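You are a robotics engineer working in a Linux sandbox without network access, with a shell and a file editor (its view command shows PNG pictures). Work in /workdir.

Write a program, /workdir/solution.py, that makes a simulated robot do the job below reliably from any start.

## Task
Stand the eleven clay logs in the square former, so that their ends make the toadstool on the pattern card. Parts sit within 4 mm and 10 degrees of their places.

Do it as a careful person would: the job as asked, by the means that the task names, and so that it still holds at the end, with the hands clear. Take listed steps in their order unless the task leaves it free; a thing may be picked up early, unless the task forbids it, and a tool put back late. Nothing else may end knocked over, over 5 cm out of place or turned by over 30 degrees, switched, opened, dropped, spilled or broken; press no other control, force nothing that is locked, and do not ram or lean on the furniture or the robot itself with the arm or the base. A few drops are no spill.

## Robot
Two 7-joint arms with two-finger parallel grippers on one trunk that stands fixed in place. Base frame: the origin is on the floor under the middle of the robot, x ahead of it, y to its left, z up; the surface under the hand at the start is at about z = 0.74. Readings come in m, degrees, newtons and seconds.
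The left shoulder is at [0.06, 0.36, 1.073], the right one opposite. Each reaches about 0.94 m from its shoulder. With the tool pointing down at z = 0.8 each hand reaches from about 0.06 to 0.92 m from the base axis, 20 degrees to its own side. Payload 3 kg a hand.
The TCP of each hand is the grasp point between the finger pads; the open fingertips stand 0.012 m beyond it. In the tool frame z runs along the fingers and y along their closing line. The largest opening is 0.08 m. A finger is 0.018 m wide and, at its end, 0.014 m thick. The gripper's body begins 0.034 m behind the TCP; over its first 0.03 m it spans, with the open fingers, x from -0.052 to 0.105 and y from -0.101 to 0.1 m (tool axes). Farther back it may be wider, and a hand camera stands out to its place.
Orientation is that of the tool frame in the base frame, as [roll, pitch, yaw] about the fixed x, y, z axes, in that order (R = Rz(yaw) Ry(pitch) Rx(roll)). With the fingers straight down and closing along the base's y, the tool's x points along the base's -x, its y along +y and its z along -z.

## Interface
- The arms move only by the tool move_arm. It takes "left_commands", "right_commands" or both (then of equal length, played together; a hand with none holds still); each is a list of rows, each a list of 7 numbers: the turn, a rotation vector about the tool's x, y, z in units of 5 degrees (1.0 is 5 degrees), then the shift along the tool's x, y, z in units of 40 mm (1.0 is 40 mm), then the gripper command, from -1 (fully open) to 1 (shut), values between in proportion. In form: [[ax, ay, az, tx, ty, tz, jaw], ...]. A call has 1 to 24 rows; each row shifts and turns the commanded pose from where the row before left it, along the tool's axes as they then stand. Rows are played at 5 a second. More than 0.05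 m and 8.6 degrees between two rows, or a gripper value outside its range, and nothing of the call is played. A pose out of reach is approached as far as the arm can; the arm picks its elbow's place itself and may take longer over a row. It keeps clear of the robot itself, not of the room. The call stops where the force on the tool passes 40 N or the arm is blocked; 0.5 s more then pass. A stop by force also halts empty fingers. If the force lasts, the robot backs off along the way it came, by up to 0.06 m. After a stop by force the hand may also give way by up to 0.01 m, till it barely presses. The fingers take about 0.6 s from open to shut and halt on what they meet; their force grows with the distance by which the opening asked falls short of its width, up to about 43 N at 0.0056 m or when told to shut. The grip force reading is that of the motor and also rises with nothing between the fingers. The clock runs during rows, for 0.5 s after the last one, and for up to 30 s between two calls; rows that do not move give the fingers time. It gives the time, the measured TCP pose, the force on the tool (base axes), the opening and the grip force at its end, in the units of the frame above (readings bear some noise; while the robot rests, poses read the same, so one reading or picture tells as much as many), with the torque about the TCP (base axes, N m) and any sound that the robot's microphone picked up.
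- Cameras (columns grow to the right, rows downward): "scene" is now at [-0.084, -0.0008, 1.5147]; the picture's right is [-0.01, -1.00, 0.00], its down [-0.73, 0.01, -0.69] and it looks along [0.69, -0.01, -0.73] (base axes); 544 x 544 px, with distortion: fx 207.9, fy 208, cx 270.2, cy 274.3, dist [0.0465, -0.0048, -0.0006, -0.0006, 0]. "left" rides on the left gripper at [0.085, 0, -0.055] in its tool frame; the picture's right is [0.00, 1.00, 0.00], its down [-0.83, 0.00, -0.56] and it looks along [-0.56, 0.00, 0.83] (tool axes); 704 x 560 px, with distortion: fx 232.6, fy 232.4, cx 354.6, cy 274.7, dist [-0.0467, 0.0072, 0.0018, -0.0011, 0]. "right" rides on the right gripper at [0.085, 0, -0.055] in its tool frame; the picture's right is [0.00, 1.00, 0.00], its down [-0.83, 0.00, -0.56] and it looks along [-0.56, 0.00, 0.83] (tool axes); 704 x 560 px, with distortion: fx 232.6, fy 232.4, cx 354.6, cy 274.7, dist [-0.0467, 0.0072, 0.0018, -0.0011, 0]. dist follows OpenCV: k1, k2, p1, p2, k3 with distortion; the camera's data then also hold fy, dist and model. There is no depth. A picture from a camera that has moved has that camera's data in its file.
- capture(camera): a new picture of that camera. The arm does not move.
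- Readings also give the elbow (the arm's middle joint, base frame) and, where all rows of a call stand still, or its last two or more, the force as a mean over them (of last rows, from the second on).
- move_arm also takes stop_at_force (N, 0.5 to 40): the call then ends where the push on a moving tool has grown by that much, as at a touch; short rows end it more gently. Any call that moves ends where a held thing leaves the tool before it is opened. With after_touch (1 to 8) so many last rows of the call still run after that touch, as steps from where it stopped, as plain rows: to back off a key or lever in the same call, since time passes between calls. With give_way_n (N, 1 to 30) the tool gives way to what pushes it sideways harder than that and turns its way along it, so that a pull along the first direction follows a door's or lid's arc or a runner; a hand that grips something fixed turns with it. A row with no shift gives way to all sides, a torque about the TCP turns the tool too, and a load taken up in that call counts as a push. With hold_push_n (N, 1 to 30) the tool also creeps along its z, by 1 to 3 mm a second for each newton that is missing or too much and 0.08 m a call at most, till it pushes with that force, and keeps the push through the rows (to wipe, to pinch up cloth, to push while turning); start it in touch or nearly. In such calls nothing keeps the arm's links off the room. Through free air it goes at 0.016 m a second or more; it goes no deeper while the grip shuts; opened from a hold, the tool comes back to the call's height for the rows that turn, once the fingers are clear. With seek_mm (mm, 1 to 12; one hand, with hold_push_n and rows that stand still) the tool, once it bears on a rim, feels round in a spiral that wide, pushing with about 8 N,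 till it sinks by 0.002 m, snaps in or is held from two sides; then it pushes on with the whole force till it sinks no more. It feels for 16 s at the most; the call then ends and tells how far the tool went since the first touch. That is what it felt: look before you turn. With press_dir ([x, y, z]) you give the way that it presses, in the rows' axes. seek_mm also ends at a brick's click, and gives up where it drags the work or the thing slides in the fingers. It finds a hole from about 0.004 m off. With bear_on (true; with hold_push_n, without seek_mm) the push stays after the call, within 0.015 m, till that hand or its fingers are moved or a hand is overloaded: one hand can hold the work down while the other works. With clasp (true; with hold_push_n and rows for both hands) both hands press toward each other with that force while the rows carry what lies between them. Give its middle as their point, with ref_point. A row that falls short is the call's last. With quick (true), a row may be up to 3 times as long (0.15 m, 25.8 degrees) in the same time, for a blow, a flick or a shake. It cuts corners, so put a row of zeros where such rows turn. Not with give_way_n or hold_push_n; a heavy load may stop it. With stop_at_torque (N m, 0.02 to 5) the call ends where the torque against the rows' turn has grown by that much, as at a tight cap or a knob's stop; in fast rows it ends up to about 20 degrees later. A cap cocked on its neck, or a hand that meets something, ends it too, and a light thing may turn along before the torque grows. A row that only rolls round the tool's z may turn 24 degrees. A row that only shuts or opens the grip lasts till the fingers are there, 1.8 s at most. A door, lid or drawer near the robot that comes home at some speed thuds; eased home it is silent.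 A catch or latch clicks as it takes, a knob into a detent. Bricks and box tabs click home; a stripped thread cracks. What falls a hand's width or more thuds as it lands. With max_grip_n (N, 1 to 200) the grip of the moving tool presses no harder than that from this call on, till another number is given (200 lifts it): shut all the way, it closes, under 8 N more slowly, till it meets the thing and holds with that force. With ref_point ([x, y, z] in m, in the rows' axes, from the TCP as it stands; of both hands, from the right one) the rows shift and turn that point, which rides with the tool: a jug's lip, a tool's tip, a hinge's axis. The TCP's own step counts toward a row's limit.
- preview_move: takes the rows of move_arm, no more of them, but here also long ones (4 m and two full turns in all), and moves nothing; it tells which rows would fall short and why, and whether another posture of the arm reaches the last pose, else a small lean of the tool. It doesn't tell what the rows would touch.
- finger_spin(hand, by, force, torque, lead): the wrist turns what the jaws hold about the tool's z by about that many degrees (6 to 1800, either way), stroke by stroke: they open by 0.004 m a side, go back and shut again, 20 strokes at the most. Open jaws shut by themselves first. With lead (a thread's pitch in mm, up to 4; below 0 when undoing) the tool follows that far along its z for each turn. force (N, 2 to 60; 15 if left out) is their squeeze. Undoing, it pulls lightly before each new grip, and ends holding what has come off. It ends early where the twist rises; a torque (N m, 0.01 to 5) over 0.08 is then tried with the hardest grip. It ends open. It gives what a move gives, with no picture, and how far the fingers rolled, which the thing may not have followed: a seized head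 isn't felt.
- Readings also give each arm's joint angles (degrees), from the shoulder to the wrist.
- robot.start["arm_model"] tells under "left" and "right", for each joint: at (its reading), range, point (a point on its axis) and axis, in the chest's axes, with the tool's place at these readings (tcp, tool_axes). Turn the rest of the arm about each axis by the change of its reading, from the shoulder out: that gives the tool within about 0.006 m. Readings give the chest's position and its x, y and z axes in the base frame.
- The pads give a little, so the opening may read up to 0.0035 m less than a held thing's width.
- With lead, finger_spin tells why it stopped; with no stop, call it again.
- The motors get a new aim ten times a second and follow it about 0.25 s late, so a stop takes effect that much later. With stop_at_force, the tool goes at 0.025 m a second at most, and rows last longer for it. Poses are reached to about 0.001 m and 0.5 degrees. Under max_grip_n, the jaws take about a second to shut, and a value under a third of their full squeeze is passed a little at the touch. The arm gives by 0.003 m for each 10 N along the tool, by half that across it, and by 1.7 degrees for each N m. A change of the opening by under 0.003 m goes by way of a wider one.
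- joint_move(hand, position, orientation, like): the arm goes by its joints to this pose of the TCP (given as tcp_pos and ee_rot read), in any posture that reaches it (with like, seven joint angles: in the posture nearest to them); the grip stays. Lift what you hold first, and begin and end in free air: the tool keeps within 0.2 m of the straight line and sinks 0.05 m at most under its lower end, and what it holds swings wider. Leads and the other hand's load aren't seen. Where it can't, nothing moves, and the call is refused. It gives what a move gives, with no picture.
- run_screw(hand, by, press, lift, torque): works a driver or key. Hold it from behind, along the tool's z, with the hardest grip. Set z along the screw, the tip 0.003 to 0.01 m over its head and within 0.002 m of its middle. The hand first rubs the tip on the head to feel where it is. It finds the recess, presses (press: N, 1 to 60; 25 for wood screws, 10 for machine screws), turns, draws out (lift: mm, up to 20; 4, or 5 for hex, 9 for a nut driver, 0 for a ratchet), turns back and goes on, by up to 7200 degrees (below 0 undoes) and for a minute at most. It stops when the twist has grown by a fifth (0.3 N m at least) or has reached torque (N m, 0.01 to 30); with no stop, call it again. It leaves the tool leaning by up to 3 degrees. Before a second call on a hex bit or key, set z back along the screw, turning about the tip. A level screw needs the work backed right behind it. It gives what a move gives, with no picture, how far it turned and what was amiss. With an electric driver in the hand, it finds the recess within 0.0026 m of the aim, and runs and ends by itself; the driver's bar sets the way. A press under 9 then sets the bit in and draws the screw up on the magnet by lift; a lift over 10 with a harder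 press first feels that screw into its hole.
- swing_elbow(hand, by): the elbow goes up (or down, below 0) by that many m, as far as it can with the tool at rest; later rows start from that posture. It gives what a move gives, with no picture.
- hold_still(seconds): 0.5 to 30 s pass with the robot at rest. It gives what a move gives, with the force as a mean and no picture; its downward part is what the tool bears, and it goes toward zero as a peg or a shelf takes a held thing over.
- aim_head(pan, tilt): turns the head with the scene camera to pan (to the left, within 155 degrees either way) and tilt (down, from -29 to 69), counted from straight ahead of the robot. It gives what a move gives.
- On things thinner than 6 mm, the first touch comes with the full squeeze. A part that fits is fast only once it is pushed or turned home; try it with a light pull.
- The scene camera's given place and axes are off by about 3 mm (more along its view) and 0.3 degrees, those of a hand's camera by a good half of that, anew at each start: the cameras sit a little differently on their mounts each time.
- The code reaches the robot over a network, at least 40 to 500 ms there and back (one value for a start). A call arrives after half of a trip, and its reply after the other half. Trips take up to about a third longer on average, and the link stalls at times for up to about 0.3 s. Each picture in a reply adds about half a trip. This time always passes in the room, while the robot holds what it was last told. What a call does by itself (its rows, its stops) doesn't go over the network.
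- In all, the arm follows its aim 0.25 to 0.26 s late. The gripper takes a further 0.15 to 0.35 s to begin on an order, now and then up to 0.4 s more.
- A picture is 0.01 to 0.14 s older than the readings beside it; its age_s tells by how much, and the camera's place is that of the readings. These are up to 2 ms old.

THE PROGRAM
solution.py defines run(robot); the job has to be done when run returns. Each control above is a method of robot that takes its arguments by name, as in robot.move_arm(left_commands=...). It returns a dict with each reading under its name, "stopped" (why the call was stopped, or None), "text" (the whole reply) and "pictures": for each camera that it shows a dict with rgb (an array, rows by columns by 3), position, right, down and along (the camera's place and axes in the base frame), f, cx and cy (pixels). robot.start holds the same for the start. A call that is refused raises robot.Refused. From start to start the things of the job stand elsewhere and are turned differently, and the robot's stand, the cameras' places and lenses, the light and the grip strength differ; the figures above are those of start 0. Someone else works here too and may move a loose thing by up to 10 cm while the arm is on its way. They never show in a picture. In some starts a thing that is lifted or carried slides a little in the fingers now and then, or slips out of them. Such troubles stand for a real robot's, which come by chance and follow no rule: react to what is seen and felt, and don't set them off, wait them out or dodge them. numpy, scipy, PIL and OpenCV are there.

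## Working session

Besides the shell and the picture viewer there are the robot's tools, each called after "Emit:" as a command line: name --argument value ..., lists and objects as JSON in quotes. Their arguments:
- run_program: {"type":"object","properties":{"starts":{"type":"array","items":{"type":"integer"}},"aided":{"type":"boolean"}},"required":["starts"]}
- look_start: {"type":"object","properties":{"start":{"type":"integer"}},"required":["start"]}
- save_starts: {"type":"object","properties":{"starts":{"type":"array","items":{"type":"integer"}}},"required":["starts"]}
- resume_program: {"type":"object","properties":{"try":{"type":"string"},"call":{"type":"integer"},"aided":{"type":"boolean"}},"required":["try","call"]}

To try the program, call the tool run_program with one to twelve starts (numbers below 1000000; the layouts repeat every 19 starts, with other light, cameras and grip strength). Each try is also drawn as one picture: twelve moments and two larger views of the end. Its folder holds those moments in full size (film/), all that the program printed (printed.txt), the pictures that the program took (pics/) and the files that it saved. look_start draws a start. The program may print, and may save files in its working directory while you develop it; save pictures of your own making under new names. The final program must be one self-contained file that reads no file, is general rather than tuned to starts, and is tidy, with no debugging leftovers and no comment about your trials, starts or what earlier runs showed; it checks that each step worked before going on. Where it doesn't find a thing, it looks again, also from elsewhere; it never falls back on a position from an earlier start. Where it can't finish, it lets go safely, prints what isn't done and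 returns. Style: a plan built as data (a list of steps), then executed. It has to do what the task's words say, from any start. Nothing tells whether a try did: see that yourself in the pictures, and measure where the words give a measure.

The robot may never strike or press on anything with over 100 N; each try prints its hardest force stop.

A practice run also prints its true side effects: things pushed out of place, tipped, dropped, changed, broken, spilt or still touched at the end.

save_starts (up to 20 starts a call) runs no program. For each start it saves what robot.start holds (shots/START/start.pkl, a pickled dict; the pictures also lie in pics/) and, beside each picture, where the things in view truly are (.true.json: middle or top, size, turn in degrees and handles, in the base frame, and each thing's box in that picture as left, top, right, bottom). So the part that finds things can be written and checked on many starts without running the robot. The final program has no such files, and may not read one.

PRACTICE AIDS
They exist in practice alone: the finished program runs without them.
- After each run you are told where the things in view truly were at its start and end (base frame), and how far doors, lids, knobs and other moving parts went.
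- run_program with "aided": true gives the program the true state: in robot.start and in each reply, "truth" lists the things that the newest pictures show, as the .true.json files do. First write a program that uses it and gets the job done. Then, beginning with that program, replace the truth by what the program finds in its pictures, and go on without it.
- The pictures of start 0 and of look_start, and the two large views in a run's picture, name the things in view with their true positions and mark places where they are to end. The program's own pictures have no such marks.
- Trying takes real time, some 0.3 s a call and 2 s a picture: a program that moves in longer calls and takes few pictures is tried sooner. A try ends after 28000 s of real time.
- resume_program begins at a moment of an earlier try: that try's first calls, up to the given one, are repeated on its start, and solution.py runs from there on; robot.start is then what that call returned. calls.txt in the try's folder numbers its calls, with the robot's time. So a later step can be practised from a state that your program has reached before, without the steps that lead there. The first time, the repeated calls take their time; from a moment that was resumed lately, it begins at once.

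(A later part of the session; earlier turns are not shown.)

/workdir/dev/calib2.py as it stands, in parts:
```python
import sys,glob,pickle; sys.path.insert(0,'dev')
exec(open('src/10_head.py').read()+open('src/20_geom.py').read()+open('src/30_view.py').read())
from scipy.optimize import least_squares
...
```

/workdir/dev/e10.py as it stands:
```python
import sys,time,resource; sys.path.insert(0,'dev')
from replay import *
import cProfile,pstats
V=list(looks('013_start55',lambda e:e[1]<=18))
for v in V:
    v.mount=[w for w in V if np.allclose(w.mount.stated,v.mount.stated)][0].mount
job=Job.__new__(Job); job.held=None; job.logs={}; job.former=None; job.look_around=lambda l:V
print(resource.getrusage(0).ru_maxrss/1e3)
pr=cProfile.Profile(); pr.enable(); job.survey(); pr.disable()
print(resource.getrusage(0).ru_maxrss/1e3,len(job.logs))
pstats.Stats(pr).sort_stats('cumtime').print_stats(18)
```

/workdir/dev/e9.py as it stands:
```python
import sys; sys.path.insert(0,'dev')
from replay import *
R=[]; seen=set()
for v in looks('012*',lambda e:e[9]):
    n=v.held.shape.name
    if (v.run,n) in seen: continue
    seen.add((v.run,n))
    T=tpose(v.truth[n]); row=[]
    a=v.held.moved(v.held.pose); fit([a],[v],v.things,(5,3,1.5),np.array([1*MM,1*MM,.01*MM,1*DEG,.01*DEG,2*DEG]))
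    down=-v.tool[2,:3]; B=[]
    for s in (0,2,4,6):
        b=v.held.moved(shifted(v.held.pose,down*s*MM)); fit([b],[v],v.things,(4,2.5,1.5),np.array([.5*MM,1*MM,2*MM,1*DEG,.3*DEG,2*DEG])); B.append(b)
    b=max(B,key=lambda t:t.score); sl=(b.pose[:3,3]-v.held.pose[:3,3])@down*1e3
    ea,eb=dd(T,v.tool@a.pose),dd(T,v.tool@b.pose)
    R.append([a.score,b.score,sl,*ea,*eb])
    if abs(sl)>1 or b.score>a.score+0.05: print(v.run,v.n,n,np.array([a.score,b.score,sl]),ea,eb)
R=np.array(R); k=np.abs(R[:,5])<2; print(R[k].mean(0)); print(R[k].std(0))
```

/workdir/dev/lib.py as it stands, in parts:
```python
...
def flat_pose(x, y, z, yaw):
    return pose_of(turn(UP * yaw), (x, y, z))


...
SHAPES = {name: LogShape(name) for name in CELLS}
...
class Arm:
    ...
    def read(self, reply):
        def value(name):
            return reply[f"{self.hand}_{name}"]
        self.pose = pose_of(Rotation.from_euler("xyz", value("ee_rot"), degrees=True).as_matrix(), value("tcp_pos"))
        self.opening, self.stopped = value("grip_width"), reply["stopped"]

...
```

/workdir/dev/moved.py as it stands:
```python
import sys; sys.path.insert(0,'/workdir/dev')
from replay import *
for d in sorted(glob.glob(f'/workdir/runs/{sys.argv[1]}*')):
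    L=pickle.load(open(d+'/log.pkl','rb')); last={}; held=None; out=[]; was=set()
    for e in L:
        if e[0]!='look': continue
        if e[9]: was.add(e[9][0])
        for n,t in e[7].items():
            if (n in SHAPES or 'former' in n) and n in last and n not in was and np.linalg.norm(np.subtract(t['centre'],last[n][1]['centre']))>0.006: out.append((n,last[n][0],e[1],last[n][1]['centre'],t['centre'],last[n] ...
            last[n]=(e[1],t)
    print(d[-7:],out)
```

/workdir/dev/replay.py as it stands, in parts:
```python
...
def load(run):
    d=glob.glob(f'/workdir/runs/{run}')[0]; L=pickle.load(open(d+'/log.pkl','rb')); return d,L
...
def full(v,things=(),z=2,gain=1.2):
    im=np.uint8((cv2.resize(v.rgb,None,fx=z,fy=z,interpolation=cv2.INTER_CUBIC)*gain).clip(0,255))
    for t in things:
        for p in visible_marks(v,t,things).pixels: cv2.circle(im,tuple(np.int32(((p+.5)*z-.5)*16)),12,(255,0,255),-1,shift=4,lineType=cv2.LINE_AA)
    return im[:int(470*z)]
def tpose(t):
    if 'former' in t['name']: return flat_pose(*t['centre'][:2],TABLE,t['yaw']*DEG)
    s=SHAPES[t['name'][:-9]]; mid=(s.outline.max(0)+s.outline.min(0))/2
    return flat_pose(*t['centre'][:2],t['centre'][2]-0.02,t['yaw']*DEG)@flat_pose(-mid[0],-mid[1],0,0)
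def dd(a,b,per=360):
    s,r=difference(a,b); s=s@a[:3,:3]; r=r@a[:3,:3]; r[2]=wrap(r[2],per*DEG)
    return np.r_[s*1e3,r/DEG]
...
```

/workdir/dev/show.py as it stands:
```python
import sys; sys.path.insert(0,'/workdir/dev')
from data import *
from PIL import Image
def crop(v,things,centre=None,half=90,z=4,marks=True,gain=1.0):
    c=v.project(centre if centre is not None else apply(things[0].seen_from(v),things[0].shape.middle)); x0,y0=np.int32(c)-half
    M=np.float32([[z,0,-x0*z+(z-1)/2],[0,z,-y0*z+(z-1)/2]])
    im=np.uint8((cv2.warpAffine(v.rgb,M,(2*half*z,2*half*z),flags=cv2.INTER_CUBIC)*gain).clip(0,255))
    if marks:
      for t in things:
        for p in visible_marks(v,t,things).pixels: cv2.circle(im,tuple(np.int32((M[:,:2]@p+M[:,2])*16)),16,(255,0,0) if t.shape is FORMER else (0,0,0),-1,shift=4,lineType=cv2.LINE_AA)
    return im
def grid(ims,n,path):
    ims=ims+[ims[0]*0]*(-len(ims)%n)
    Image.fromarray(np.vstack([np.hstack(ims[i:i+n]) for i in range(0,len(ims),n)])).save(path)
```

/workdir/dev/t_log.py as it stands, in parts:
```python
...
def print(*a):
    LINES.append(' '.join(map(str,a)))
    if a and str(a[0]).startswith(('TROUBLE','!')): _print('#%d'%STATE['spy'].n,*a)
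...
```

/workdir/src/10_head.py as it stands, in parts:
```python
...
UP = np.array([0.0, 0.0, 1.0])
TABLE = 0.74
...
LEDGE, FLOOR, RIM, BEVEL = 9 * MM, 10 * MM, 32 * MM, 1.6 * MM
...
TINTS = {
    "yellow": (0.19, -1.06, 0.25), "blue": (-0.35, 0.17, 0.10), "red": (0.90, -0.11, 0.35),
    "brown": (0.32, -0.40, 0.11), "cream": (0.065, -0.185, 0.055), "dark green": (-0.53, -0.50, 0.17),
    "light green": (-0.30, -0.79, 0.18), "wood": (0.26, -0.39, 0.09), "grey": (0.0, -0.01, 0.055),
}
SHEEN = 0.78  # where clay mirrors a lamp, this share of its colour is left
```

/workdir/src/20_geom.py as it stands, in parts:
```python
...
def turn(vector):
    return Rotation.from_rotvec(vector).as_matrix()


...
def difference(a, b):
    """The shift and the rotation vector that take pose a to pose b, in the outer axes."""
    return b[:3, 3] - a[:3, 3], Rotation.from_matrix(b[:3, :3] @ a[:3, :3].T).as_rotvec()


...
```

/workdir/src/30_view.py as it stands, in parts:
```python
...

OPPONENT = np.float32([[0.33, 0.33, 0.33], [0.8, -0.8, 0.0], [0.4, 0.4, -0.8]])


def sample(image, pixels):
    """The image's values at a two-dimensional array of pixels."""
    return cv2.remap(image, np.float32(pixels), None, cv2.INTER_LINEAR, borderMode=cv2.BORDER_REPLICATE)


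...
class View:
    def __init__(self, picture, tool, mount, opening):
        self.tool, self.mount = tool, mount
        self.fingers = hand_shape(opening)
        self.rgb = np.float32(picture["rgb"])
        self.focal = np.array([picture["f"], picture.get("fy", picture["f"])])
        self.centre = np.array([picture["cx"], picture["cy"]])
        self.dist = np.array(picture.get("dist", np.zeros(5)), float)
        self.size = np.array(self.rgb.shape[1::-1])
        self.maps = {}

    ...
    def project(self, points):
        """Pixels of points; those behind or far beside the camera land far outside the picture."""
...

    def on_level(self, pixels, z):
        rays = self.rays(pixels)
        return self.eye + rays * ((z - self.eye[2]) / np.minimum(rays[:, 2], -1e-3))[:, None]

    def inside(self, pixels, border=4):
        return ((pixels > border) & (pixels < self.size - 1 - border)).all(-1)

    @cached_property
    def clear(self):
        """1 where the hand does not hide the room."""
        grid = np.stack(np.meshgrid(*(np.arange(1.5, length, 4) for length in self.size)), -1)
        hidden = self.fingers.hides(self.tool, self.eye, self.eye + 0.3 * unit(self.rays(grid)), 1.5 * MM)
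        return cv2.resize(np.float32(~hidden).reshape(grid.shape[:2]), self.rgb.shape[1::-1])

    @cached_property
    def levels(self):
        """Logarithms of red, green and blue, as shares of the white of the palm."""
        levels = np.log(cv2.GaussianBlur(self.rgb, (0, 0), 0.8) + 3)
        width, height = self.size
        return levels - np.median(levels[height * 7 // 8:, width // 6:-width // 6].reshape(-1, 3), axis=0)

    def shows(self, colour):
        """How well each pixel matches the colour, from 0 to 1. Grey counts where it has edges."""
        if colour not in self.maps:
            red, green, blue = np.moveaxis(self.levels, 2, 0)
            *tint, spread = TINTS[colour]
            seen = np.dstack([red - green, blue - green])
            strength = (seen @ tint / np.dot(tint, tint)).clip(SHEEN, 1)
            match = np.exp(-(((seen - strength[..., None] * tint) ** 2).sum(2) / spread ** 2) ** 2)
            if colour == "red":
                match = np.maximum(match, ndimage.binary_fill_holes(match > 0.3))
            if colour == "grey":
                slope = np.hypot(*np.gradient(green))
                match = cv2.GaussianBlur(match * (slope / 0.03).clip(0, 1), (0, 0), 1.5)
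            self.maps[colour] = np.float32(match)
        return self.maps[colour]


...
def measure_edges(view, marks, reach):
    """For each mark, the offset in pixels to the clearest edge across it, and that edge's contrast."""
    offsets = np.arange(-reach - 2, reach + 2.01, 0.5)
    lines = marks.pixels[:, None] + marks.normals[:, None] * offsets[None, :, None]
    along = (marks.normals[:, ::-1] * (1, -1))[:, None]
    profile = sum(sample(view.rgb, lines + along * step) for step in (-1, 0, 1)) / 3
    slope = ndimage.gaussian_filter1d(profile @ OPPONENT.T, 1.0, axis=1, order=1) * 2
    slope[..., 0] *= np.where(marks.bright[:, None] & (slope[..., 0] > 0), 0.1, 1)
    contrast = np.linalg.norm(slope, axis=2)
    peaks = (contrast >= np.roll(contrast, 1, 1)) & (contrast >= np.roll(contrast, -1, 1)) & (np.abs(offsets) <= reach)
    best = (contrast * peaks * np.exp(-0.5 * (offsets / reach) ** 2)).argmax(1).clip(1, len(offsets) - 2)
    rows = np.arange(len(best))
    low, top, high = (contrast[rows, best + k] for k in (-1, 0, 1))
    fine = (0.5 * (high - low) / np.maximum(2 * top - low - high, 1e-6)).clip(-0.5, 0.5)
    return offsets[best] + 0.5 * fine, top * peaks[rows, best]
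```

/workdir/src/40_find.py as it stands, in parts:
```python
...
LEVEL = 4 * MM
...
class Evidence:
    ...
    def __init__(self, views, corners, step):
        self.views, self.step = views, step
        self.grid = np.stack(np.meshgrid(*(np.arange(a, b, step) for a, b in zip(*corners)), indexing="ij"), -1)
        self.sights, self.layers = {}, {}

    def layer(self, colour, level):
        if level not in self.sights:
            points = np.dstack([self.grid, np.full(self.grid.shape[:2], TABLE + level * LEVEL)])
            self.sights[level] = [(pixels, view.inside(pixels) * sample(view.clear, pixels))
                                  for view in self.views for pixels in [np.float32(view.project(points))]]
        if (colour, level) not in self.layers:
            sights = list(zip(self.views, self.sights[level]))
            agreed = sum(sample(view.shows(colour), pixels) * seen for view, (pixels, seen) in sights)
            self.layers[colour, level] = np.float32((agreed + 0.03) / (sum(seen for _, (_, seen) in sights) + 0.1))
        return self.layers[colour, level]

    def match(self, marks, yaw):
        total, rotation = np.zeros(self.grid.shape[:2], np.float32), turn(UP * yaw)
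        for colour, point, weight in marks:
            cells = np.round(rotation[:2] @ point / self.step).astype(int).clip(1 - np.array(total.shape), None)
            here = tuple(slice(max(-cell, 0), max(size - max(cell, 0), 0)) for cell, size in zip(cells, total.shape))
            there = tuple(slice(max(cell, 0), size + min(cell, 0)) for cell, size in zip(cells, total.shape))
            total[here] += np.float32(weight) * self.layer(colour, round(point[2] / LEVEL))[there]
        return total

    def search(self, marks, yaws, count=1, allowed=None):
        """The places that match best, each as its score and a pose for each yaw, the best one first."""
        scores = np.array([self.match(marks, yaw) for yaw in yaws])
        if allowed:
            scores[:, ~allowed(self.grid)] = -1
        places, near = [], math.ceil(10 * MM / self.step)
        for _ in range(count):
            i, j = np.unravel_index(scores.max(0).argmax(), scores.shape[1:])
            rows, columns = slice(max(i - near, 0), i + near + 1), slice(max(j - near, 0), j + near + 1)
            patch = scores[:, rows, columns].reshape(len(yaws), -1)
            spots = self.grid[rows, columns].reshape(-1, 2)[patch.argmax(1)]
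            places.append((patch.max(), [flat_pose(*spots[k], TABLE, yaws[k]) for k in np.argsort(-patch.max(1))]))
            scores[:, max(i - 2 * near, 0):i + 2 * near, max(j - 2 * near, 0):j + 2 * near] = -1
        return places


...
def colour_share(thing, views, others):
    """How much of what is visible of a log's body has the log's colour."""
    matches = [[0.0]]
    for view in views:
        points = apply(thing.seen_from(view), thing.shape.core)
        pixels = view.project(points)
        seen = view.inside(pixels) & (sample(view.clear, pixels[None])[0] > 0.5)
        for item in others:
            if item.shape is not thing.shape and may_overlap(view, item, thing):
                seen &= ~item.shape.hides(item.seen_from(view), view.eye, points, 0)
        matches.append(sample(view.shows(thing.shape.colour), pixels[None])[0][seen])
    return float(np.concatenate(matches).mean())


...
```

```bash
cd /workdir && export OMP_NUM_THREADS=1 && python - <<'E'
def sub(p,*pairs):
    s=open(p).read()
    for a,b in pairs:
        assert a in s,(p,a)
        s=s.replace(a,b)
    open(p,'w').write(s)
sub('src/20_geom.py',("return Rotation.from_rotvec(vector).as_matrix()","return cv2.Rodrigues(np.array(vector, float))[0]"),
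("Rotation.from_matrix(b[:3, :3] @ a[:3, :3].T).as_rotvec()","cv2.Rodrigues(b[:3, :3] @ a[:3, :3].T)[0].ravel()"))
sub('src/30_view.py',("self.rgb = np.float32(picture[\"rgb\"])","self.rgb = np.ascontiguousarray(picture[\"rgb\"], np.uint8)"),
("""    @cached_property
    def levels(self):
        \"\"\"Logarithms of red, green and blue, as shares of the white of the palm.\"\"\"
        levels = np.log(cv2.GaussianBlur(self.rgb, (0, 0), 0.8) + 3)
        width, height = self.size
        return levels - np.median(levels[height * 7 // 8:, width // 6:-width // 6].reshape(-1, 3), axis=0)

    def shows(self, colour):
        \"\"\"How well each pixel matches the colour, from 0 to 1. Grey counts where it has edges.\"\"\"
        if colour not in self.maps:
            red, green, blue = np.moveaxis(self.levels, 2, 0)
            *tint, spread = TINTS[colour]
            seen = np.dstack([red - green, blue - green])
            strength = (seen @ tint / np.dot(tint, tint)).clip(SHEEN, 1)
            match = np.exp(-(((seen - strength[..., None] * tint) ** 2).sum(2) / spread ** 2) ** 2)
""","""    def colour_map(self, colour):
        \"\"\"How well each pixel matches the colour, from 0 to 255. Grey counts where it has edges.\"\"\"
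        if colour not in self.maps:
            levels = np.log(cv2.GaussianBlur(np.float32(self.rgb), (0, 0), 0.8) + 3)
            width, height = self.size
            palm = np.median(levels[height * 7 // 8::2, width // 6:-width // 6:2].reshape(-1, 3), axis=0)
            red, green, blue = cv2.split(levels - palm)
            redness, blueness, spread = TINTS[colour]
            red, blue = red - green, blue - green
            strength = ((red * redness + blue * blueness) / (redness ** 2 + blueness ** 2)).clip(SHEEN, 1)
            stray = ((red - strength * redness) ** 2 + (blue - strength * blueness) ** 2) / spread ** 2
            match = np.exp(-stray.clip(max=4) ** 2)
"""),
("""            self.maps[colour] = np.float32(match)
        return self.maps[colour]
""","""            self.maps[colour] = np.uint8(match * 255)
        return self.maps[colour]

    def shows(self, colour, pixels):
        return sample(self.colour_map(colour), pixels) / np.float32(255)

    def sees(self, pixels):
        return self.inside(pixels) & (sample(self.clear, pixels) > 0)
"""),
("return cv2.resize(np.float32(~hidden).reshape(grid.shape[:2]), self.rgb.shape[1::-1])","return cv2.resize(np.uint8(~hidden).reshape(grid.shape[:2]), self.rgb.shape[1::-1])"),
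("""    profile = sum(sample(view.rgb, lines + along * step) for step in (-1, 0, 1)) / 3
    slope = ndimage.gaussian_filter1d(profile @ OPPONENT.T, 1.0, axis=1, order=1) * 2
""","""    profile = sum(np.float32(sample(view.rgb, lines + along * step)) for step in (-1, 0, 1)) / 3
    slope = cv2.filter2D(cv2.transform(profile, OPPONENT), -1, SLOPE_FILTER)
"""),
("""[0.4, 0.4, -0.8]])
""","""[0.4, 0.4, -0.8]])
SLOPE_FILTER = np.float32([[-0.027, -0.216, -0.484, 0, 0.484, 0.216, 0.027]])
"""),
("contrast = np.linalg.norm(slope, axis=2)","contrast = np.sqrt(np.einsum(\"ijk,ijk->ij\", slope, slope))"),
("return ((pixels > border) & (pixels < self.size - 1 - border)).all(-1)","""columns, rows = pixels[..., 0], pixels[..., 1]
        return (np.minimum(columns, rows) > border) & (columns < self.size[0] - 1 - border) & (rows < self.size[1] - 1 - border)"""))
sub('src/40_find.py',("""        self.sights, self.layers = {}, {}

    def layer(self, colour, level):
        if level not in self.sights:
            points = np.dstack([self.grid, np.full(self.grid.shape[:2], TABLE + level * LEVEL)])
            self.sights[level] = [(pixels, view.inside(pixels) * sample(view.clear, pixels))
                                  for view in self.views for pixels in [np.float32(view.project(points))]]
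        if (colour, level) not in self.layers:
            sights = list(zip(self.views, self.sights[level]))
            agreed = sum(sample(view.shows(colour), pixels) * seen for view, (pixels, seen) in sights)
            self.layers[colour, level] = np.float32((agreed + 0.03) / (sum(seen for _, (_, seen) in sights) + 0.1))
        return self.layers[colour, level]
""","""        self.layers = {}

    def add_layers(self, marks):
        wanted = {(colour, round(point[2] / LEVEL)) for colour, point, _ in marks} - set(self.layers)
        for level in {level for _, level in wanted}:
            points = np.dstack([self.grid, np.full(self.grid.shape[:2], TABLE + level * LEVEL)])
            sights = [(view, pixels, np.float32(view.sees(pixels)))
                      for view in self.views for pixels in [np.float32(view.project(points))]]
            for colour in (colour for colour, other in wanted if other == level):
                agreed = sum(view.shows(colour, pixels) * seen for view, pixels, seen in sights)
                self.layers[colour, level] = (agreed + 0.03) / (sum(seen for _, _, seen in sights) + 0.1)
"""),
("""        total, rotation = np.zeros(self.grid.shape[:2], np.float32), turn(UP * yaw)
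        for colour, point, weight in marks:
            cells = np.round(rotation[:2] @ point / self.step).astype(int).clip(1 - np.array(total.shape), None)
            here = tuple(slice(max(-cell, 0), max(size - max(cell, 0), 0)) for cell, size in zip(cells, total.shape))
            there = tuple(slice(max(cell, 0), size + min(cell, 0)) for cell, size in zip(cells, total.shape))
            total[here] += np.float32(weight) * self.layer(colour, round(point[2] / LEVEL))[there]
        return total
""","""        total = np.zeros(self.grid.shape[:2], np.float32)
        points = np.array([point for _, point, _ in marks]) @ turn(UP * yaw).T / (self.step, self.step, LEVEL)
        rows, columns = total.shape
        for (colour, _, weight), (i, j, level) in zip(marks, np.round(points).astype(int).tolist()):
            if abs(i) < rows and abs(j) < columns:
                layer = self.layers[colour, level][max(i, 0):rows + min(i, 0), max(j, 0):columns + min(j, 0)]
                total[max(-i, 0):rows - max(i, 0), max(-j, 0):columns - max(j, 0)] += weight * layer
        return total
"""),
("        scores = np.array([self.match","        self.add_layers(marks)\n        scores = np.array([self.match"),
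("seen = view.inside(pixels) & (sample(view.clear, pixels[None])[0] > 0.5)","seen = view.sees(pixels[None])[0]"),
("sample(view.shows(thing.shape.colour), pixels[None])[0][seen]","view.shows(thing.shape.colour, pixels[None])[0][seen]"))
E
dev/build.sh dev/t_log.py; python dev/e10.py | cut -c1-150 | grep -v '^$'; python dev/e9.py | tail -2
```

```text
100.532
181.98 11
         5216967 function calls (5216957 primitive calls) in 53.353 seconds
   Ordered by: cumulative time
   List reduced from 269 to 18 due to restriction <18>
   ncalls  tottime  percall  cumtime  percall filename:lineno(function)
        1    0.002    0.002   53.361   53.361 /workdir/dev/lib.py:948(survey)
      802    4.473    0.006   39.558    0.049 /workdir/dev/lib.py:461(fit)
        2    0.003    0.002   39.112   19.556 /workdir/dev/lib.py:630(find_logs)
       42    0.024    0.001   30.603    0.729 /workdir/dev/lib.py:613(best_fit)
     4434    2.023    0.000   14.691    0.003 /workdir/dev/lib.py:410(visible_marks)
    27331    6.771    0.000   12.931    0.000 /workdir/dev/lib.py:316(project)
       19    0.051    0.003   12.651    0.666 /workdir/dev/lib.py:574(search)
       19    0.170    0.009    8.834    0.465 /workdir/dev/lib.py:554(add_layers)
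     4062    2.417    0.001    7.363    0.002 /workdir/dev/lib.py:435(measure_edges)
     6014    3.450    0.001    6.090    0.001 /workdir/dev/lib.py:186(hides)
    13609    0.328    0.000    5.959    0.000 {built-in method builtins.sum}
    92556    3.928    0.000    3.928    0.000 /workdir/dev/lib.py:94(apply)
      283    3.467    0.012    3.629    0.013 /workdir/dev/lib.py:564(match)
      540    0.042    0.000    2.945    0.005 /workdir/dev/lib.py:561(<genexpr>)
      606    0.089    0.000    2.908    0.005 /workdir/dev/lib.py:369(shows)
   137642    2.807    0.000    2.807    0.000 {method 'reduce' of 'numpy.ufunc' objects}
    16248    1.123    0.000    2.686    0.000 /workdir/dev/lib.py:440(<genexpr>)
    13334    0.214    0.000    2.657    0.000 /workdir/dev/lib.py:280(sample)
[ 0.83  0.85  0.09  0.06 -0.05  0.04 -0.1   0.01  0.11  0.03 -0.03 -0.05 -0.1   0.01  0.1 ]
[0.06 0.05 0.35 0.4  0.47 0.5  0.42 0.28 0.71 0.41 0.41 0.4  0.42 0.27 0.58]
```

```bash
cd /workdir && cat > dev/final.py <<'E'
import sys; sys.path.insert(0,'/workdir/dev')
from replay import *
def errs(T):
    F=tpose(T['square cane former']); best=None
    for k in range(4):
        G=F@flat_pose(0,0,0,k*math.pi/2); E={n:dd(G@flat_pose(*SHAPES[n].home,FLOOR,0),tpose(T[n])) for n in SHAPES if n in T}
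        c=sum(min(np.linalg.norm(e[:3]),20) for e in E.values())
        if best is None or c<best[0]: best=(c,E)
    return best[1]
if __name__=='__main__':
  A=[]
  for pat in sys.argv[1:]:
   for d in sorted(glob.glob(f'/workdir/runs/{pat}*')):
    if not os.path.exists(d+'/log.pkl'): continue
    L=pickle.load(open(d+'/log.pkl','rb')); T={}; slides=[]; prev=None
    for e in L:
        if e[0]!='look': continue
        T.update(e[7])
        if e[9] and e[9][0] in e[7] and (prev is None or prev!=e[9][0]):
            s=(e[3]@e[9][1])[2,3]-tpose(e[7][e[9][0]])[2,3]
            if s>0.002: slides.append('%d:%s %.1f'%(e[1],e[9][0],s*1e3))
        prev=e[9] and e[9][0]
    if not T: continue
    E=errs(T); w=sorted(E,key=lambda n:-np.linalg.norm(E[n][:3]))[:2]; r=max(E,key=lambda n:abs(E[n][5]))
    print(d.split('/')[-1],len(E),*['%s %.1f'%(n,np.linalg.norm(E[n][:3])) for n in w],'|',r,'%.0f deg'%E[r][5],'slides',slides)
    if len(E)==11 and np.linalg.norm(E[w[0]][:3])<8: A.append([E[n] for n in SHAPES])
  A=np.array(A)
  if len(A)>6:
    for i,n in enumerate(SHAPES): print('%12s'%n,A[:,i][:,[0,1,5]].mean(0),A[:,i][:,[0,1,5]].std(0),'max %.1f'%np.linalg.norm(A[:,i,:2],axis=1).max())
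E
```

```text
(no output)
```

Emit:
run_program --starts '[44,45,46,48,49,50]' --aided true

```text
start 44: the program ran to its end; ended at 396 s after 209 calls; force stops 0; side effects: none; picture: runs/014_start44/film.png
truly, at the start (base frame, m): square cane former middle [0.69, -0.019, 0.756], turned -111.0 degrees; dark green clay log middle [0.689, -0.149, 0.76], turned 179.0 degrees; light green clay log middle [0.68, -0.205, 0.76], turned 66.0 degrees; small blue clay log middle [0.554, 0.087, 0.76], turned -13.0 degrees; cream clay log middle [0.683, -0.28, 0.76], turned 28.0 degrees; large blue clay log middle [0.762, -0.359, 0.76], turned -47.0 degrees; brown clay log middle [0.531, -0.166, 0.76], turned 145.0 degrees; small red clay log middle [0.824, -0.171, 0.76], turned 78.0 degrees; large red clay log middle [0.837, -0.015, 0.76], turned 156.0 degrees; medium red clay log middle [0.539, -0.005, 0.76], turned 142.0 degrees; yellow clay log middle [0.73, 0.114, 0.76], turned 49.0 degrees; curved blue clay log middle [0.606, -0.16, 0.76], turned 93.0 degrees; blue garden seat middle [0.649, 0.31, 0.755], turned -102.0 degrees; picket fence middle [0.702, 0.307, 0.755], turned -84.0 degrees; stone well middle [0.587, 0.31, 0.75], turned -90.0 degrees; tiny purple toadstool middle [0.519, 0.312, 0.758], turned -90.0 degrees
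truly, at the end (base frame, m): square cane former middle [0.69, -0.019, 0.756], turned -111.0 degrees; dark green clay log middle [0.713, 0.003, 0.77], turned 158.0 degrees; light green clay log middle [0.684, 0.015, 0.77], turned 158.0 degrees; small blue clay log middle [0.715, -0.02, 0.77], turned 159.0 degrees; cream clay log middle [0.699, -0.007, 0.77], turned 157.0 degrees; large blue clay log middle [0.849, -0.358, 0.76], turned -47.0 degrees; brown clay log middle [0.69, -0.019, 0.77], turned 156.0 degrees; small red clay log middle [0.708, -0.045, 0.77], turned 157.0 degrees; large red clay log middle [0.684, -0.039, 0.77], turned 157.0 degrees; medium red clay log middle [0.666, -0.028, 0.77], turned 156.0 degrees; yellow clay log middle [0.703, -0.049, 0.77], turned 159.0 degrees; curved blue clay log middle [0.661, -0.033, 0.77], turned 158.0 degrees; tiny orange toadstool middle [0.482, 0.447, 0.758], turned -90.0 degrees; tiny yellow toadstool middle [0.532, 0.377, 0.758], turned -90.0 degrees; tiny purple toadstool middle [0.519, 0.312, 0.758], turned -90.0 degrees; orange snail middle [0.596, 0.383, 0.756], turned -70.0 degrees
#135 TROUBLE the large blue log is not where it was
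#135 TROUBLE no grip reaches the large blue log
#135 TROUBLE no grip reaches the large blue log
#135 TROUBLE no grip reaches the large blue log

start 45: the program ran to its end; ended at 417 s after 223 calls; force stops 0; side effects: none; picture: runs/014_start45/film.png
truly, at the start (base frame, m): square cane former middle [0.763, 0.036, 0.756], turned -70.0 degrees; dark green clay log middle [0.638, 0.172, 0.76], turned -148.0 degrees; light green clay log middle [0.541, 0.348, 0.76], turned 104.0 degrees; small blue clay log middle [0.603, 0.247, 0.76], turned 75.0 degrees; cream clay log middle [0.575, 0.08, 0.76], turned 54.0 degrees; large blue clay log middle [0.812, -0.084, 0.76], turned 163.0 degrees; brown clay log middle [0.579, 0.031, 0.76], turned 157.0 degrees; small red clay log middle [0.692, -0.079, 0.76], turned 95.0 degrees; large red clay log middle [0.753, 0.149, 0.76], turned 167.0 degrees; medium red clay log middle [0.638, 0.104, 0.76], turned 117.0 degrees; yellow clay log middle [0.745, 0.319, 0.76], turned -73.0 degrees; curved blue clay log middle [0.564, 0.149, 0.76], turned 33.0 degrees; baking pin middle [0.672, -0.285, 0.818], turned -90.0 degrees; baking pin middle [0.722, -0.285, 0.818], turned -90.0 degrees; baking pin middle [0.772, -0.285, 0.818], turned -90.0 degrees; drilled pin block middle [0.722, -0.285, 0.754], turned -90.0 degrees
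truly, at the end (base frame, m): square cane former middle [0.763, 0.036, 0.756], turned -70.0 degrees; dark green clay log middle [0.795, 0.034, 0.77], turned 110.0 degrees; light green clay log middle [0.784, 0.065, 0.77], turned 111.0 degrees; small blue clay log middle [0.778, 0.018, 0.77], turned 111.0 degrees; cream clay log middle [0.777, 0.037, 0.77], turned 110.0 degrees; large blue clay log middle [0.763, 0.058, 0.77], turned 111.0 degrees; brown clay log middle [0.762, 0.036, 0.77], turned 111.0 degrees; small red clay log middle [0.754, 0.006, 0.77], turned 110.0 degrees; large red clay log middle [0.743, 0.028, 0.77], turned 111.0 degrees; medium red clay log middle [0.739, 0.048, 0.77], turned 111.0 degrees; yellow clay log middle [0.75, 0.006, 0.77], turned 110.0 degrees; curved blue clay log middle [0.733, 0.049, 0.77], turned 109.0 degrees; tiny purple toadstool middle [0.519, 0.462, 0.758], turned -90.0 degrees; tiny yellow toadstool middle [0.532, 0.527, 0.758], turned -90.0 degrees; tiny orange toadstool middle [0.482, 0.597, 0.758], turned -90.0 degrees; stone well middle [0.587, 0.46, 0.75], turned -90.0 degrees

start 46: the program ran to its end; ended at 316 s after 149 calls; force stops 0; side effects: none; picture: runs/014_start46/film.png
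truly, at the start (base frame, m): square cane former middle [0.697, 0.161, 0.756], turned -31.0 degrees; dark green clay log middle [0.528, -0.108, 0.76], turned 79.0 degrees; light green clay log middle [0.429, 0.111, 0.76], turned -35.0 degrees; small blue clay log middle [0.652, -0.061, 0.76], turned 129.0 degrees; cream clay log middle [0.499, 0.062, 0.76], turned -45.0 degrees; large blue clay log middle [0.627, -0.181, 0.76], turned 62.0 degrees; brown clay log middle [0.489, 0.297, 0.76], turned -108.0 degrees; small red clay log middle [0.685, 0.304, 0.76], turned 56.0 degrees; large red clay log middle [0.687, 0.03, 0.76], turned 166.0 degrees; medium red clay log middle [0.709, -0.159, 0.76], turned 103.0 degrees; yellow clay log middle [0.755, -0.018, 0.76], turned 170.0 degrees; curved blue clay log middle [0.553, 0.171, 0.76], turned -73.0 degrees; blue garden seat middle [0.599, 0.41, 0.755], turned -102.0 degrees; stone well middle [0.537, 0.41, 0.75], turned -90.0 degrees; picket fence middle [0.652, 0.407, 0.755], turned -84.0 degrees; rose arch middle [0.605, 0.484, 0.768], turned -82.0 degrees
truly, at the end (base frame, m): square cane former middle [0.697, 0.161, 0.756], turned -31.0 degrees; dark green clay log middle [0.528, -0.108, 0.76], turned 79.0 degrees; light green clay log middle [0.429, 0.111, 0.76], turned -35.0 degrees; small blue clay log middle [0.701, 0.186, 0.77], turned -121.0 degrees; cream clay log middle [0.672, 0.168, 0.76], turned 143.0 degrees; large blue clay log middle [0.679, 0.139, 0.783], turned -120.0 degrees; brown clay log middle [0.699, 0.161, 0.77], turned -118.0 degrees; small red clay log middle [0.727, 0.173, 0.77], turned -121.0 degrees; large red clay log middle [0.717, 0.15, 0.77], turned -121.0 degrees;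 medium red clay log middle [0.705, 0.131, 0.77], turned -119.0 degrees; yellow clay log middle [0.755, -0.018, 0.76], turned 170.0 degrees; curved blue clay log middle [0.553, 0.171, 0.76], turned -73.0 degrees; pattern card middle [0.926, 0.045, 0.873], turned -90.0 degrees; picket fence middle [0.652, 0.407, 0.755], turned -84.0 degrees; picket fence middle [0.699, 0.407, 0.755], turned -95.0 degrees; blue garden seat middle [0.599, 0.41, 0.755], turned -102.0 degrees
#113 TROUBLE the small blue log is not where it was
#147 TROUBLE the large blue log caught on the rim

start 48: the program ran to its end; ended at 223 s after 102 calls; force stops 0; side effects: none; picture: runs/014_start48/film.png
truly, at the start (base frame, m): square cane former middle [0.643, -0.013, 0.756], turned 101.0 degrees; dark green clay log middle [0.489, -0.109, 0.76], turned -13.0 degrees; light green clay log middle [0.557, 0.124, 0.76], turned 54.0 degrees; small blue clay log middle [0.756, -0.048, 0.76], turned 24.0 degrees; cream clay log middle [0.726, -0.155, 0.76], turned -122.0 degrees; large blue clay log middle [0.801, -0.27, 0.76], turned 154.0 degrees; brown clay log middle [0.531, -0.046, 0.76], turned -62.0 degrees; small red clay log middle [0.761, 0.008, 0.76], turned 123.0 degrees; large red clay log middle [0.527, 0.219, 0.76], turned -129.0 degrees; medium red clay log middle [0.634, 0.097, 0.76], turned -85.0 degrees; yellow clay log middle [0.424, 0.067, 0.76], turned 106.0 degrees; curved blue clay log middle [0.622, -0.125, 0.76], turned 54.0 degrees; baking pin middle [0.622, -0.385, 0.818], turned -90.0 degrees; baking pin middle [0.672, -0.385, 0.818], turned -90.0 degrees; drilled pin block middle [0.672, -0.385, 0.754], turned -90.0 degrees; baking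 pin middle [0.722, -0.385, 0.818], turned -90.0 degrees
truly, at the end (base frame, m): square cane former middle [0.643, -0.013, 0.756], turned 101.0 degrees; dark green clay log middle [0.489, -0.109, 0.76], turned -13.0 degrees; light green clay log middle [0.557, 0.124, 0.76], turned 54.0 degrees; small blue clay log middle [0.756, -0.048, 0.76], turned 24.0 degrees; cream clay log middle [0.627, -0.012, 0.77], turned -80.0 degrees; large blue clay log middle [0.801, -0.27, 0.76], turned 154.0 degrees; brown clay log middle [0.643, -0.013, 0.77], turned -82.0 degrees; small red clay log middle [0.657, 0.016, 0.77], turned -79.0 degrees; large red clay log middle [0.665, -0.013, 0.77], turned -80.0 degrees; medium red clay log middle [0.707, -0.147, 0.751], turned -94.0 degrees; yellow clay log middle [0.424, 0.067, 0.76], turned 106.0 degrees; curved blue clay log middle [0.622, -0.125, 0.76], turned 54.0 degrees; pattern card middle [0.902, 0.056, 0.873], turned -93.0 degrees; baking pin middle [0.622, -0.385, 0.818], turned -90.0 degrees; baking pin middle [0.672, -0.385, 0.818], turned -90.0 degrees; baking pin middle [0.722, -0.385, 0.818], turned -90.0 degrees
#100 TROUBLE the medium red log met something above the rim

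start 49: the program ran to its end; ended at 402 s after 221 calls; force stops 0; side effects: none; picture: runs/014_start49/film.png
truly, at the start (base frame, m): square cane former middle [0.688, -0.001, 0.756], turned -67.0 degrees; dark green clay log middle [0.629, 0.15, 0.76], turned -38.0 degrees; light green clay log middle [0.825, -0.097, 0.76], turned 74.0 degrees; small blue clay log middle [0.802, -0.02, 0.76], turned 41.0 degrees; cream clay log middle [0.748, 0.174, 0.76], turned 82.0 degrees; large blue clay log middle [0.566, 0.04, 0.76], turned 2.0 degrees; brown clay log middle [0.737, 0.115, 0.76], turned -179.0 degrees; small red clay log middle [0.712, 0.288, 0.76], turned -92.0 degrees; large red clay log middle [0.817, 0.271, 0.76], turned -59.0 degrees; medium red clay log middle [0.473, 0.08, 0.76], turned 61.0 degrees; yellow clay log middle [0.576, 0.09, 0.76], turned -82.0 degrees; curved blue clay log middle [0.709, -0.111, 0.76], turned -82.0 degrees; tiny purple toadstool middle [0.519, 0.412, 0.758], turned -90.0 degrees; stone well middle [0.587, 0.41, 0.75], turned -90.0 degrees; blue garden seat middle [0.649, 0.41, 0.755], turned -102.0 degrees; baking pin middle [0.672, -0.335, 0.818], turned -90.0 degrees
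truly, at the end (base frame, m): square cane former middle [0.688, -0.001, 0.756], turned -67.0 degrees; dark green clay log middle [0.656, 0.0, 0.77], turned -67.0 degrees; light green clay log middle [0.667, -0.03, 0.77], turned -67.0 degrees; small blue clay log middle [0.672, 0.017, 0.77], turned -67.0 degrees; cream clay log middle [0.674, -0.002, 0.77], turned -67.0 degrees; large blue clay log middle [0.689, -0.024, 0.77], turned -68.0 degrees; brown clay log middle [0.688, 0.0, 0.77], turned -67.0 degrees; small red clay log middle [0.695, 0.029, 0.77], turned -68.0 degrees; large red clay log middle [0.707, 0.007, 0.77], turned -67.0 degrees; medium red clay log middle [0.712, -0.013, 0.77], turned -67.0 degrees; yellow clay log middle [0.699, 0.029, 0.77], turned -67.0 degrees; curved blue clay log middle [0.716, -0.013, 0.77], turned -68.0 degrees; tiny orange toadstool middle [0.482, 0.547, 0.758], turned -90.0 degrees; tiny yellow toadstool middle [0.532, 0.477, 0.758], turned -90.0 degrees; tiny purple toadstool middle [0.519, 0.412, 0.758], turned -90.0 degrees; orange snail middle [0.596, 0.484, 0.756], turned -70.0 degrees
#173 TROUBLE relayed

start 50: the program ran to its end; ended at 394 s after 213 calls; force stops 0; side effects: none; picture: runs/014_start50/film.png
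truly, at the start (base frame, m): square cane former middle [0.626, -0.081, 0.756], turned 13.0 degrees; dark green clay log middle [0.647, -0.354, 0.76], turned 108.0 degrees; light green clay log middle [0.664, 0.029, 0.76], turned 21.0 degrees; small blue clay log middle [0.483, 0.051, 0.76], turned -127.0 degrees; cream clay log middle [0.745, -0.044, 0.76], turned -153.0 degrees; large blue clay log middle [0.729, -0.193, 0.76], turned -104.0 degrees; brown clay log middle [0.715, 0.034, 0.76], turned -69.0 degrees; small red clay log middle [0.558, -0.18, 0.76], turned 76.0 degrees; large red clay log middle [0.477, -0.104, 0.76], turned -68.0 degrees; medium red clay log middle [0.628, -0.274, 0.76], turned -98.0 degrees; yellow clay log middle [0.592, 0.024, 0.76], turned -167.0 degrees; curved blue clay log middle [0.51, -0.181, 0.76], turned 35.0 degrees; blue garden seat middle [0.599, 0.26, 0.755], turned -102.0 degrees; picket fence middle [0.652, 0.257, 0.755], turned -84.0 degrees; stone well middle [0.537, 0.26, 0.75], turned -90.0 degrees; rose arch middle [0.605, 0.334, 0.768], turned -82.0 degrees
truly, at the end (base frame, m): square cane former middle [0.626, -0.081, 0.756], turned 13.0 degrees; dark green clay log middle [0.595, -0.075, 0.77], turned -77.0 degrees; light green clay log middle [0.602, -0.107, 0.77], turned -76.0 degrees; small blue clay log middle [0.613, -0.06, 0.77], turned -76.0 degrees; cream clay log middle [0.611, -0.08, 0.77], turned -77.0 degrees; large blue clay log middle [0.623, -0.103, 0.77], turned -76.0 degrees; brown clay log middle [0.626, -0.081, 0.77], turned -76.0 degrees; small red clay log middle [0.637, -0.053, 0.77], turned -77.0 degrees; large red clay log middle [0.646, -0.076, 0.77], turned -76.0 degrees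; medium red clay log middle [0.648, -0.096, 0.77], turned -76.0 degrees; yellow clay log middle [0.643, -0.055, 0.77], turned -78.0 degrees; curved blue clay log middle [0.653, -0.098, 0.77], turned -77.0 degrees; tiny orange toadstool middle [0.432, 0.397, 0.758], turned -90.0 degrees; tiny yellow toadstool middle [0.482, 0.327, 0.758], turned -90.0 degrees; baking pin middle [0.622, -0.485, 0.818], turned -90.0 degrees; garden base middle [0.582, 0.512, 0.753], turned -90.0 degrees
```

```bash
cd /workdir; python dev/final.py 012 013 014; python dev/moved.py 013;  python dev/moved.py 014
```

```text
012_start38 11 curved blue 189.5 yellow 149.7 | yellow 171 deg slides ['42:large red 5.4', '171:light green 3.3']
012_start39 11 large blue 1.6 light green 1.5 | light green 3 deg slides []
012_start40 11 medium red 2.5 large blue 2.0 | yellow -1 deg slides []
012_start41 11 medium red 2.4 light green 1.7 | small red -2 deg slides []
012_start42 11 medium red 2.2 yellow 2.1 | yellow 3 deg slides []
012_start43 11 dark green 1.7 medium red 1.3 | small blue 1 deg slides []
013_start47 11 medium red 4.3 large red 2.8 | yellow -2 deg slides ['205:yellow 3.0']
013_start52 11 small red 1.7 medium red 1.6 | light green 2 deg slides []
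013_start55 11 dark green 2.1 small blue 1.9 | yellow -1 deg slides []
014_start44 11 large blue 400.3 medium red 2.7 | large blue 154 deg slides ['143:dark green 4.2']
014_start45 11 medium red 1.5 curved blue 0.9 | large red 1 deg slides []
014_start46 11 dark green 334.8 light green 235.0 | dark green -160 deg slides ['99:medium red 2.9']
014_start48 11 large blue 282.7 yellow 248.2 | yellow -175 deg slides []
014_start49 11 curved blue 2.3 light green 1.7 | curved blue -1 deg slides []
014_start50 11 yellow 1.9 small red 1.8 | yellow -1 deg slides ['149:dark green 3.2', '166:light green 5.5']
      yellow [ 0.6  -0.48 -0.  ] [0.76 0.84 1.41] max 2.1
 curved blue [-0.29 -0.31 -0.45] [0.63 0.79 0.66] max 2.3
   large red [-0.21 -0.79 -0.  ] [0.67 0.58 0.6 ] max 2.8
   small red [ 0.38 -0.93 -0.55] [0.42 0.73 0.66] max 2.1
  medium red [-1.2  -1.35 -0.09] [0.67 0.86 0.67] max 4.3
       brown [ 0.07 -0.74 -0.09] [0.34 0.66 0.67] max 2.3
  small blue [-0.48  0.06  0.45] [0.44 0.66 0.66] max 1.9
       cream [-0.55 -0.15 -0.18] [0.51 0.7  0.39] max 1.9
  large blue [ 0.15 -0.06 -0.27] [0.62 0.92 0.75] max 2.0
  dark green [-0.75  0.61 -0.09] [0.32 0.61 0.67] max 2.1
 light green [-0.62 -0.08  0.64] [0.68 0.57 1.15] max 1.7
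start44 [('large blue', 132, 135, [0.762, -0.359, 0.76], [0.849, -0.358, 0.76], -47.0, -47.0)]
start45 []
start46 [('small blue', 110, 113, [0.652, -0.061, 0.76], [0.714, -0.127, 0.76], 129.0, 132.0)]
start48 []
start49 []
start50 []Traceback (most recent call last):
  File "/workdir/dev/moved.py", line 4, in <module>
    L=pickle.load(open(d+'/log.pkl','rb')); last={}; held=None; out=[]; was=set()
                  ~~~~^^^^^^^^^^^^^^^^^^^
FileNotFoundError: [Errno 2] No such file or directory: '/workdir/runs/013_start44/log.pkl'
```

```bash
cd /workdir && export OMP_NUM_THREADS=1 && sed -i "s/    L=pickle.load(open(d+'\/log.pkl','rb')); last/    if not os.path.exists(d+'\/log.pkl'): continue\n    L=pickle.load(open(d+'\/log.pkl','rb')); last/" dev/moved.py; tail -n 11 runs/014_start48/log.txt | cut -c1-200; echo; grep -A9 "pick cream" runs/014_start46/log.txt | cut -c1-200; echo; grep -A9 -E "pick (curved|yellow)" runs/013_start47/log.txt | cut -c1-330; python - <<'E'
import sys; sys.path.insert(0,'dev')
from replay import *
d,L=load('014_start48')
for e in L[-9:]:
    if e[0]=='move': print(e[1:6],e[8:])
    else: print(e[1],e[-1],e[7].get('medium red'))
E
```

```text
      former 0.72 moved 0.3 (0.4 0.2 -0.0|-0.0 -0.0 0.6)
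      former 0.76 moved 0.4 (0.3 -0.2 -0.0|-0.0 -0.0 0.7)
   #93 in: small r 0.83(0.0 0.5 0.0|0.0 0.0 -0.1)
      true: brown (0.6 -1.2 0|-0 0 -0.7) large r (3.9 0.1 0|-0 0 -1.7) cream (0.2 -0.7 0|-0 0 -0.7) small r (0 -0.3 0|-0.3)
#93 pick medium red left firm pitch 0 w 22.7
   #95 log 0.91 (0.8 0.5 0.0|0.0 -0.0 -0.3)
   width 22.1 (0.5 0.0 0.1|0.0 0.0 0.0)
   #99 held 0.91 change (-0.1 0.1 0.2|-0.3 0.0 0.2) err (0.7 0.3 -0.1|-0.5 0.1 0.0) at (4.7 1.7 47.9|-0.5 0.1 0.3)
      former 0.63 moved 0.3 (0.4 0.1 -0.0|-0.0 -0.0 0.8)
   #100 STOP stopped in row 5 (left hand): touch [0.6688, -0.0292, 0.8348] [-0.6, 0.7, -0.2] []
TROUBLE the medium red log met something above the rim

#55 pick cream left firm pitch 0 w 17.0
   #57 log 0.83 (0.3 0.4 0.0|0.0 -0.0 0.8)
   width 16.3 (0.4 0.0 -0.2|0.0 0.0 0.0)
   #61 held 0.75 change (-0.3 0.3 -1.8|-0.1 -0.0 1.9) err (0.6 0.5 -0.2|-0.2 -0.2 1.9) tilt3 at (-0.0 -6.1 46.8|-0.2 -0.2 2.3)
      former 0.70 moved 0.4 (0.3 0.2 -0.0|0.0 -0.0 0.5)
   #63 held 0.79 change (-0.1 0.2 0.1|0.0 -0.0 1.3) err (0.9 0.6 -1.0|0.2 0.0 3.8) tilt3 at (-0.2 -0.4 26.0|0.2 0.0 1.3)
      former 0.73 moved 0.5 (0.7 0.2 -0.0|0.0 -0.0 0.5)
      former 0.69 moved 0.4 (0.4 0.4 -0.0|0.0 -0.0 0.5)
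   #71 in: cream 0.37(-2.7 1.9 -0.0|-0.0 0.0 7.5)
      true: brown (0.4 0.8 0|-0 -0 -0.5) large r (1.2 0.5 0|-0 -0 -0.5) cream (20.8 1.2 -1|-0 -0 -4.5)T55

#196 pick yellow left firm pitch 0 w 14.9
   #199 log 0.82 (-0.3 -0.1 0.0|0.0 0.0 -0.3)
   width 14.0 (0.5 0.5 -0.2|0.0 0.0 0.0)
   #205 held 0.84 change (-0.3 -0.0 -3.3|-0.1 -0.2 0.1) err (0.1 0.6 -0.3|0.1 -0.2 1.0) at (-4.5 2.9 43.7|0.1 -0.2 0.3)
      former 0.72 moved 1.0 (0.4 0.4 0.0|0.0 0.0 -0.5)
   #207 held 0.87 change (-0.0 -0.0 0.1|0.0 0.0 -0.3) err (0.0 1.0 -0.8|0.1 -0.2 0.2) at (1.6 -0.5 27.2|0.1 -0.2 -0.3)
      former 0.73 moved 0.3 (0.0 0.4 0.0|0.0 0.0 -0.5)
      former 0.67 moved 0.2 (0.2 0.3 0.0|0.0 0.0 -0.4)
   #216 in: yellow 0.81(1.8 -0.4 0.0|0.0 0.0 -2.0)
      true: brown (0.5 -1.2 -0|0 -0 0.4) large r (1.1 -1.6 -0|0 -0 0.4) cream (0.6 0 -0|0 -0 -1.6) small r (1.3 -1.4 -0|0 -0 0.4) medium  (1.1 0.8 -0|0 -0 0.4) small b (0.2 -0.2 -0|0 -0 0.4) large b (0.5 -0 -0|0 -0 0.4) dark gr (0.3 0.7 -0|0 -0 -0.6) light g (0.1 0.9 -0|0 -0 0.4) yellow (2.6 -0.8 -0|0 -0 -1.6)
#216 pick curved blue right firm pitch 0 w 14.9
   #219 log 0.83 (0.1 -0.2 0.0|-0.0 -0.0 0.5)
   width 14.2 (0.6 -0.6 -0.5|0.0 0.0 0.0)
   #225 held 0.69 change (-0.1 -0.2 -0.0|-0.3 0.3 0.9) err (0.5 -0.5 -0.2|-0.3 0.2 1.4) tilt1 at (7.4 5.1 44.8|-0.3 0.2 0.8)
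      former 0.63 moved 0.2 (0.1 0.2 0.0|0.0 0.0 -0.5)
   #227 held 0.81 change (-0.1 0.2 0.1|0.1 -0.1 0.0) err (0.5 0.1 0.5|0.2 -0.4 0.6) at (-3.8 -1.3 29.5|0.2 -0.4 0.2)
      former 0.59 moved 0.3 (0.1 -0.1 0.0|0.0 0.0 -0.5)
      former 0.55 moved 0.1 (0.1 0.1 0.0|0.0 0.0 -0.5)
   #236 in: curved  0.79(0.9 -1.0 0.0|0.0 0.0 -0.6)
      true: brown (-0.2 -2.5 -0|0 -0 -0.5) large r (-2.3 -1.9 -0|0 -0 0.5) cream (-0.1 -1.2 -0|0 -0 -0.5) small r (-0.8 -2.3 -0|0 -0 -0.5) medium  (-3 -3.1 -0|0 -0 -0.5) small b (-0.6 -1.5 -0|0 -0 -0.5) large b (0.6 -0.8 -0|0 -0 -0.5) dark gr (-0.4 -0.6 -0|0 -0 0.5) light g (-0.6 -0.4 -0|0 -0 -0.5) yellow (0.5 0.6 -0|0 -0 -1.5) 
(94, 'left', [0.6345, 0.0984, 0.8093], [179.8, -0.1, 94.6], 0.0366) (None, 210.5)
95 pick {'name': 'medium red clay log', 'centre': [0.634, 0.097, 0.76], 'size': [0.028, 0.023, 0.04], 'yaw': -85.0, 'tilt': 0, 'foot_top_z': [0.74, 0.78]}
(96, 'left', [0.6344, 0.0987, 0.7849], [179.8, -0.1, 94.6], 0.0366) (None, 213.4)
(97, 'left', [0.6343, 0.0987, 0.7846], [179.8, -0.1, 94.6], 0.0221) (None, 215.2)
(98, 'left', [0.668, -0.0314, 0.8426], [-179.8, -0.1, 101.8], 0.0221) (None, 218.0)
99 look {'name': 'medium red clay log', 'centre': [0.668, -0.033, 0.818], 'size': [0.028, 0.023, 0.04], 'yaw': -78.0, 'tilt': 0, 'foot_top_z': [0.798, 0.838]}
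(100, 'left', [0.6688, -0.0292, 0.8348], [179.8, 0.0, 101.8], 0.0221) ("stopped in row 5 (left hand): the force on the tool changed by as much as was asked; the commanded pose now lies on the row's line, as far along as the tool got", 220.5)
(101, 'left', [0.668, -0.0283, 0.8849], [179.6, 0.2, 101.3], 0.0221) (None, 222.2)
102 run {'name': 'medium red clay log', 'centre': [0.707, -0.147, 0.751], 'size': [0.028, 0.023, 0.04], 'yaw': -94.0, 'tilt': 90, 'foot_top_z': [0.74, 0.763]}
```

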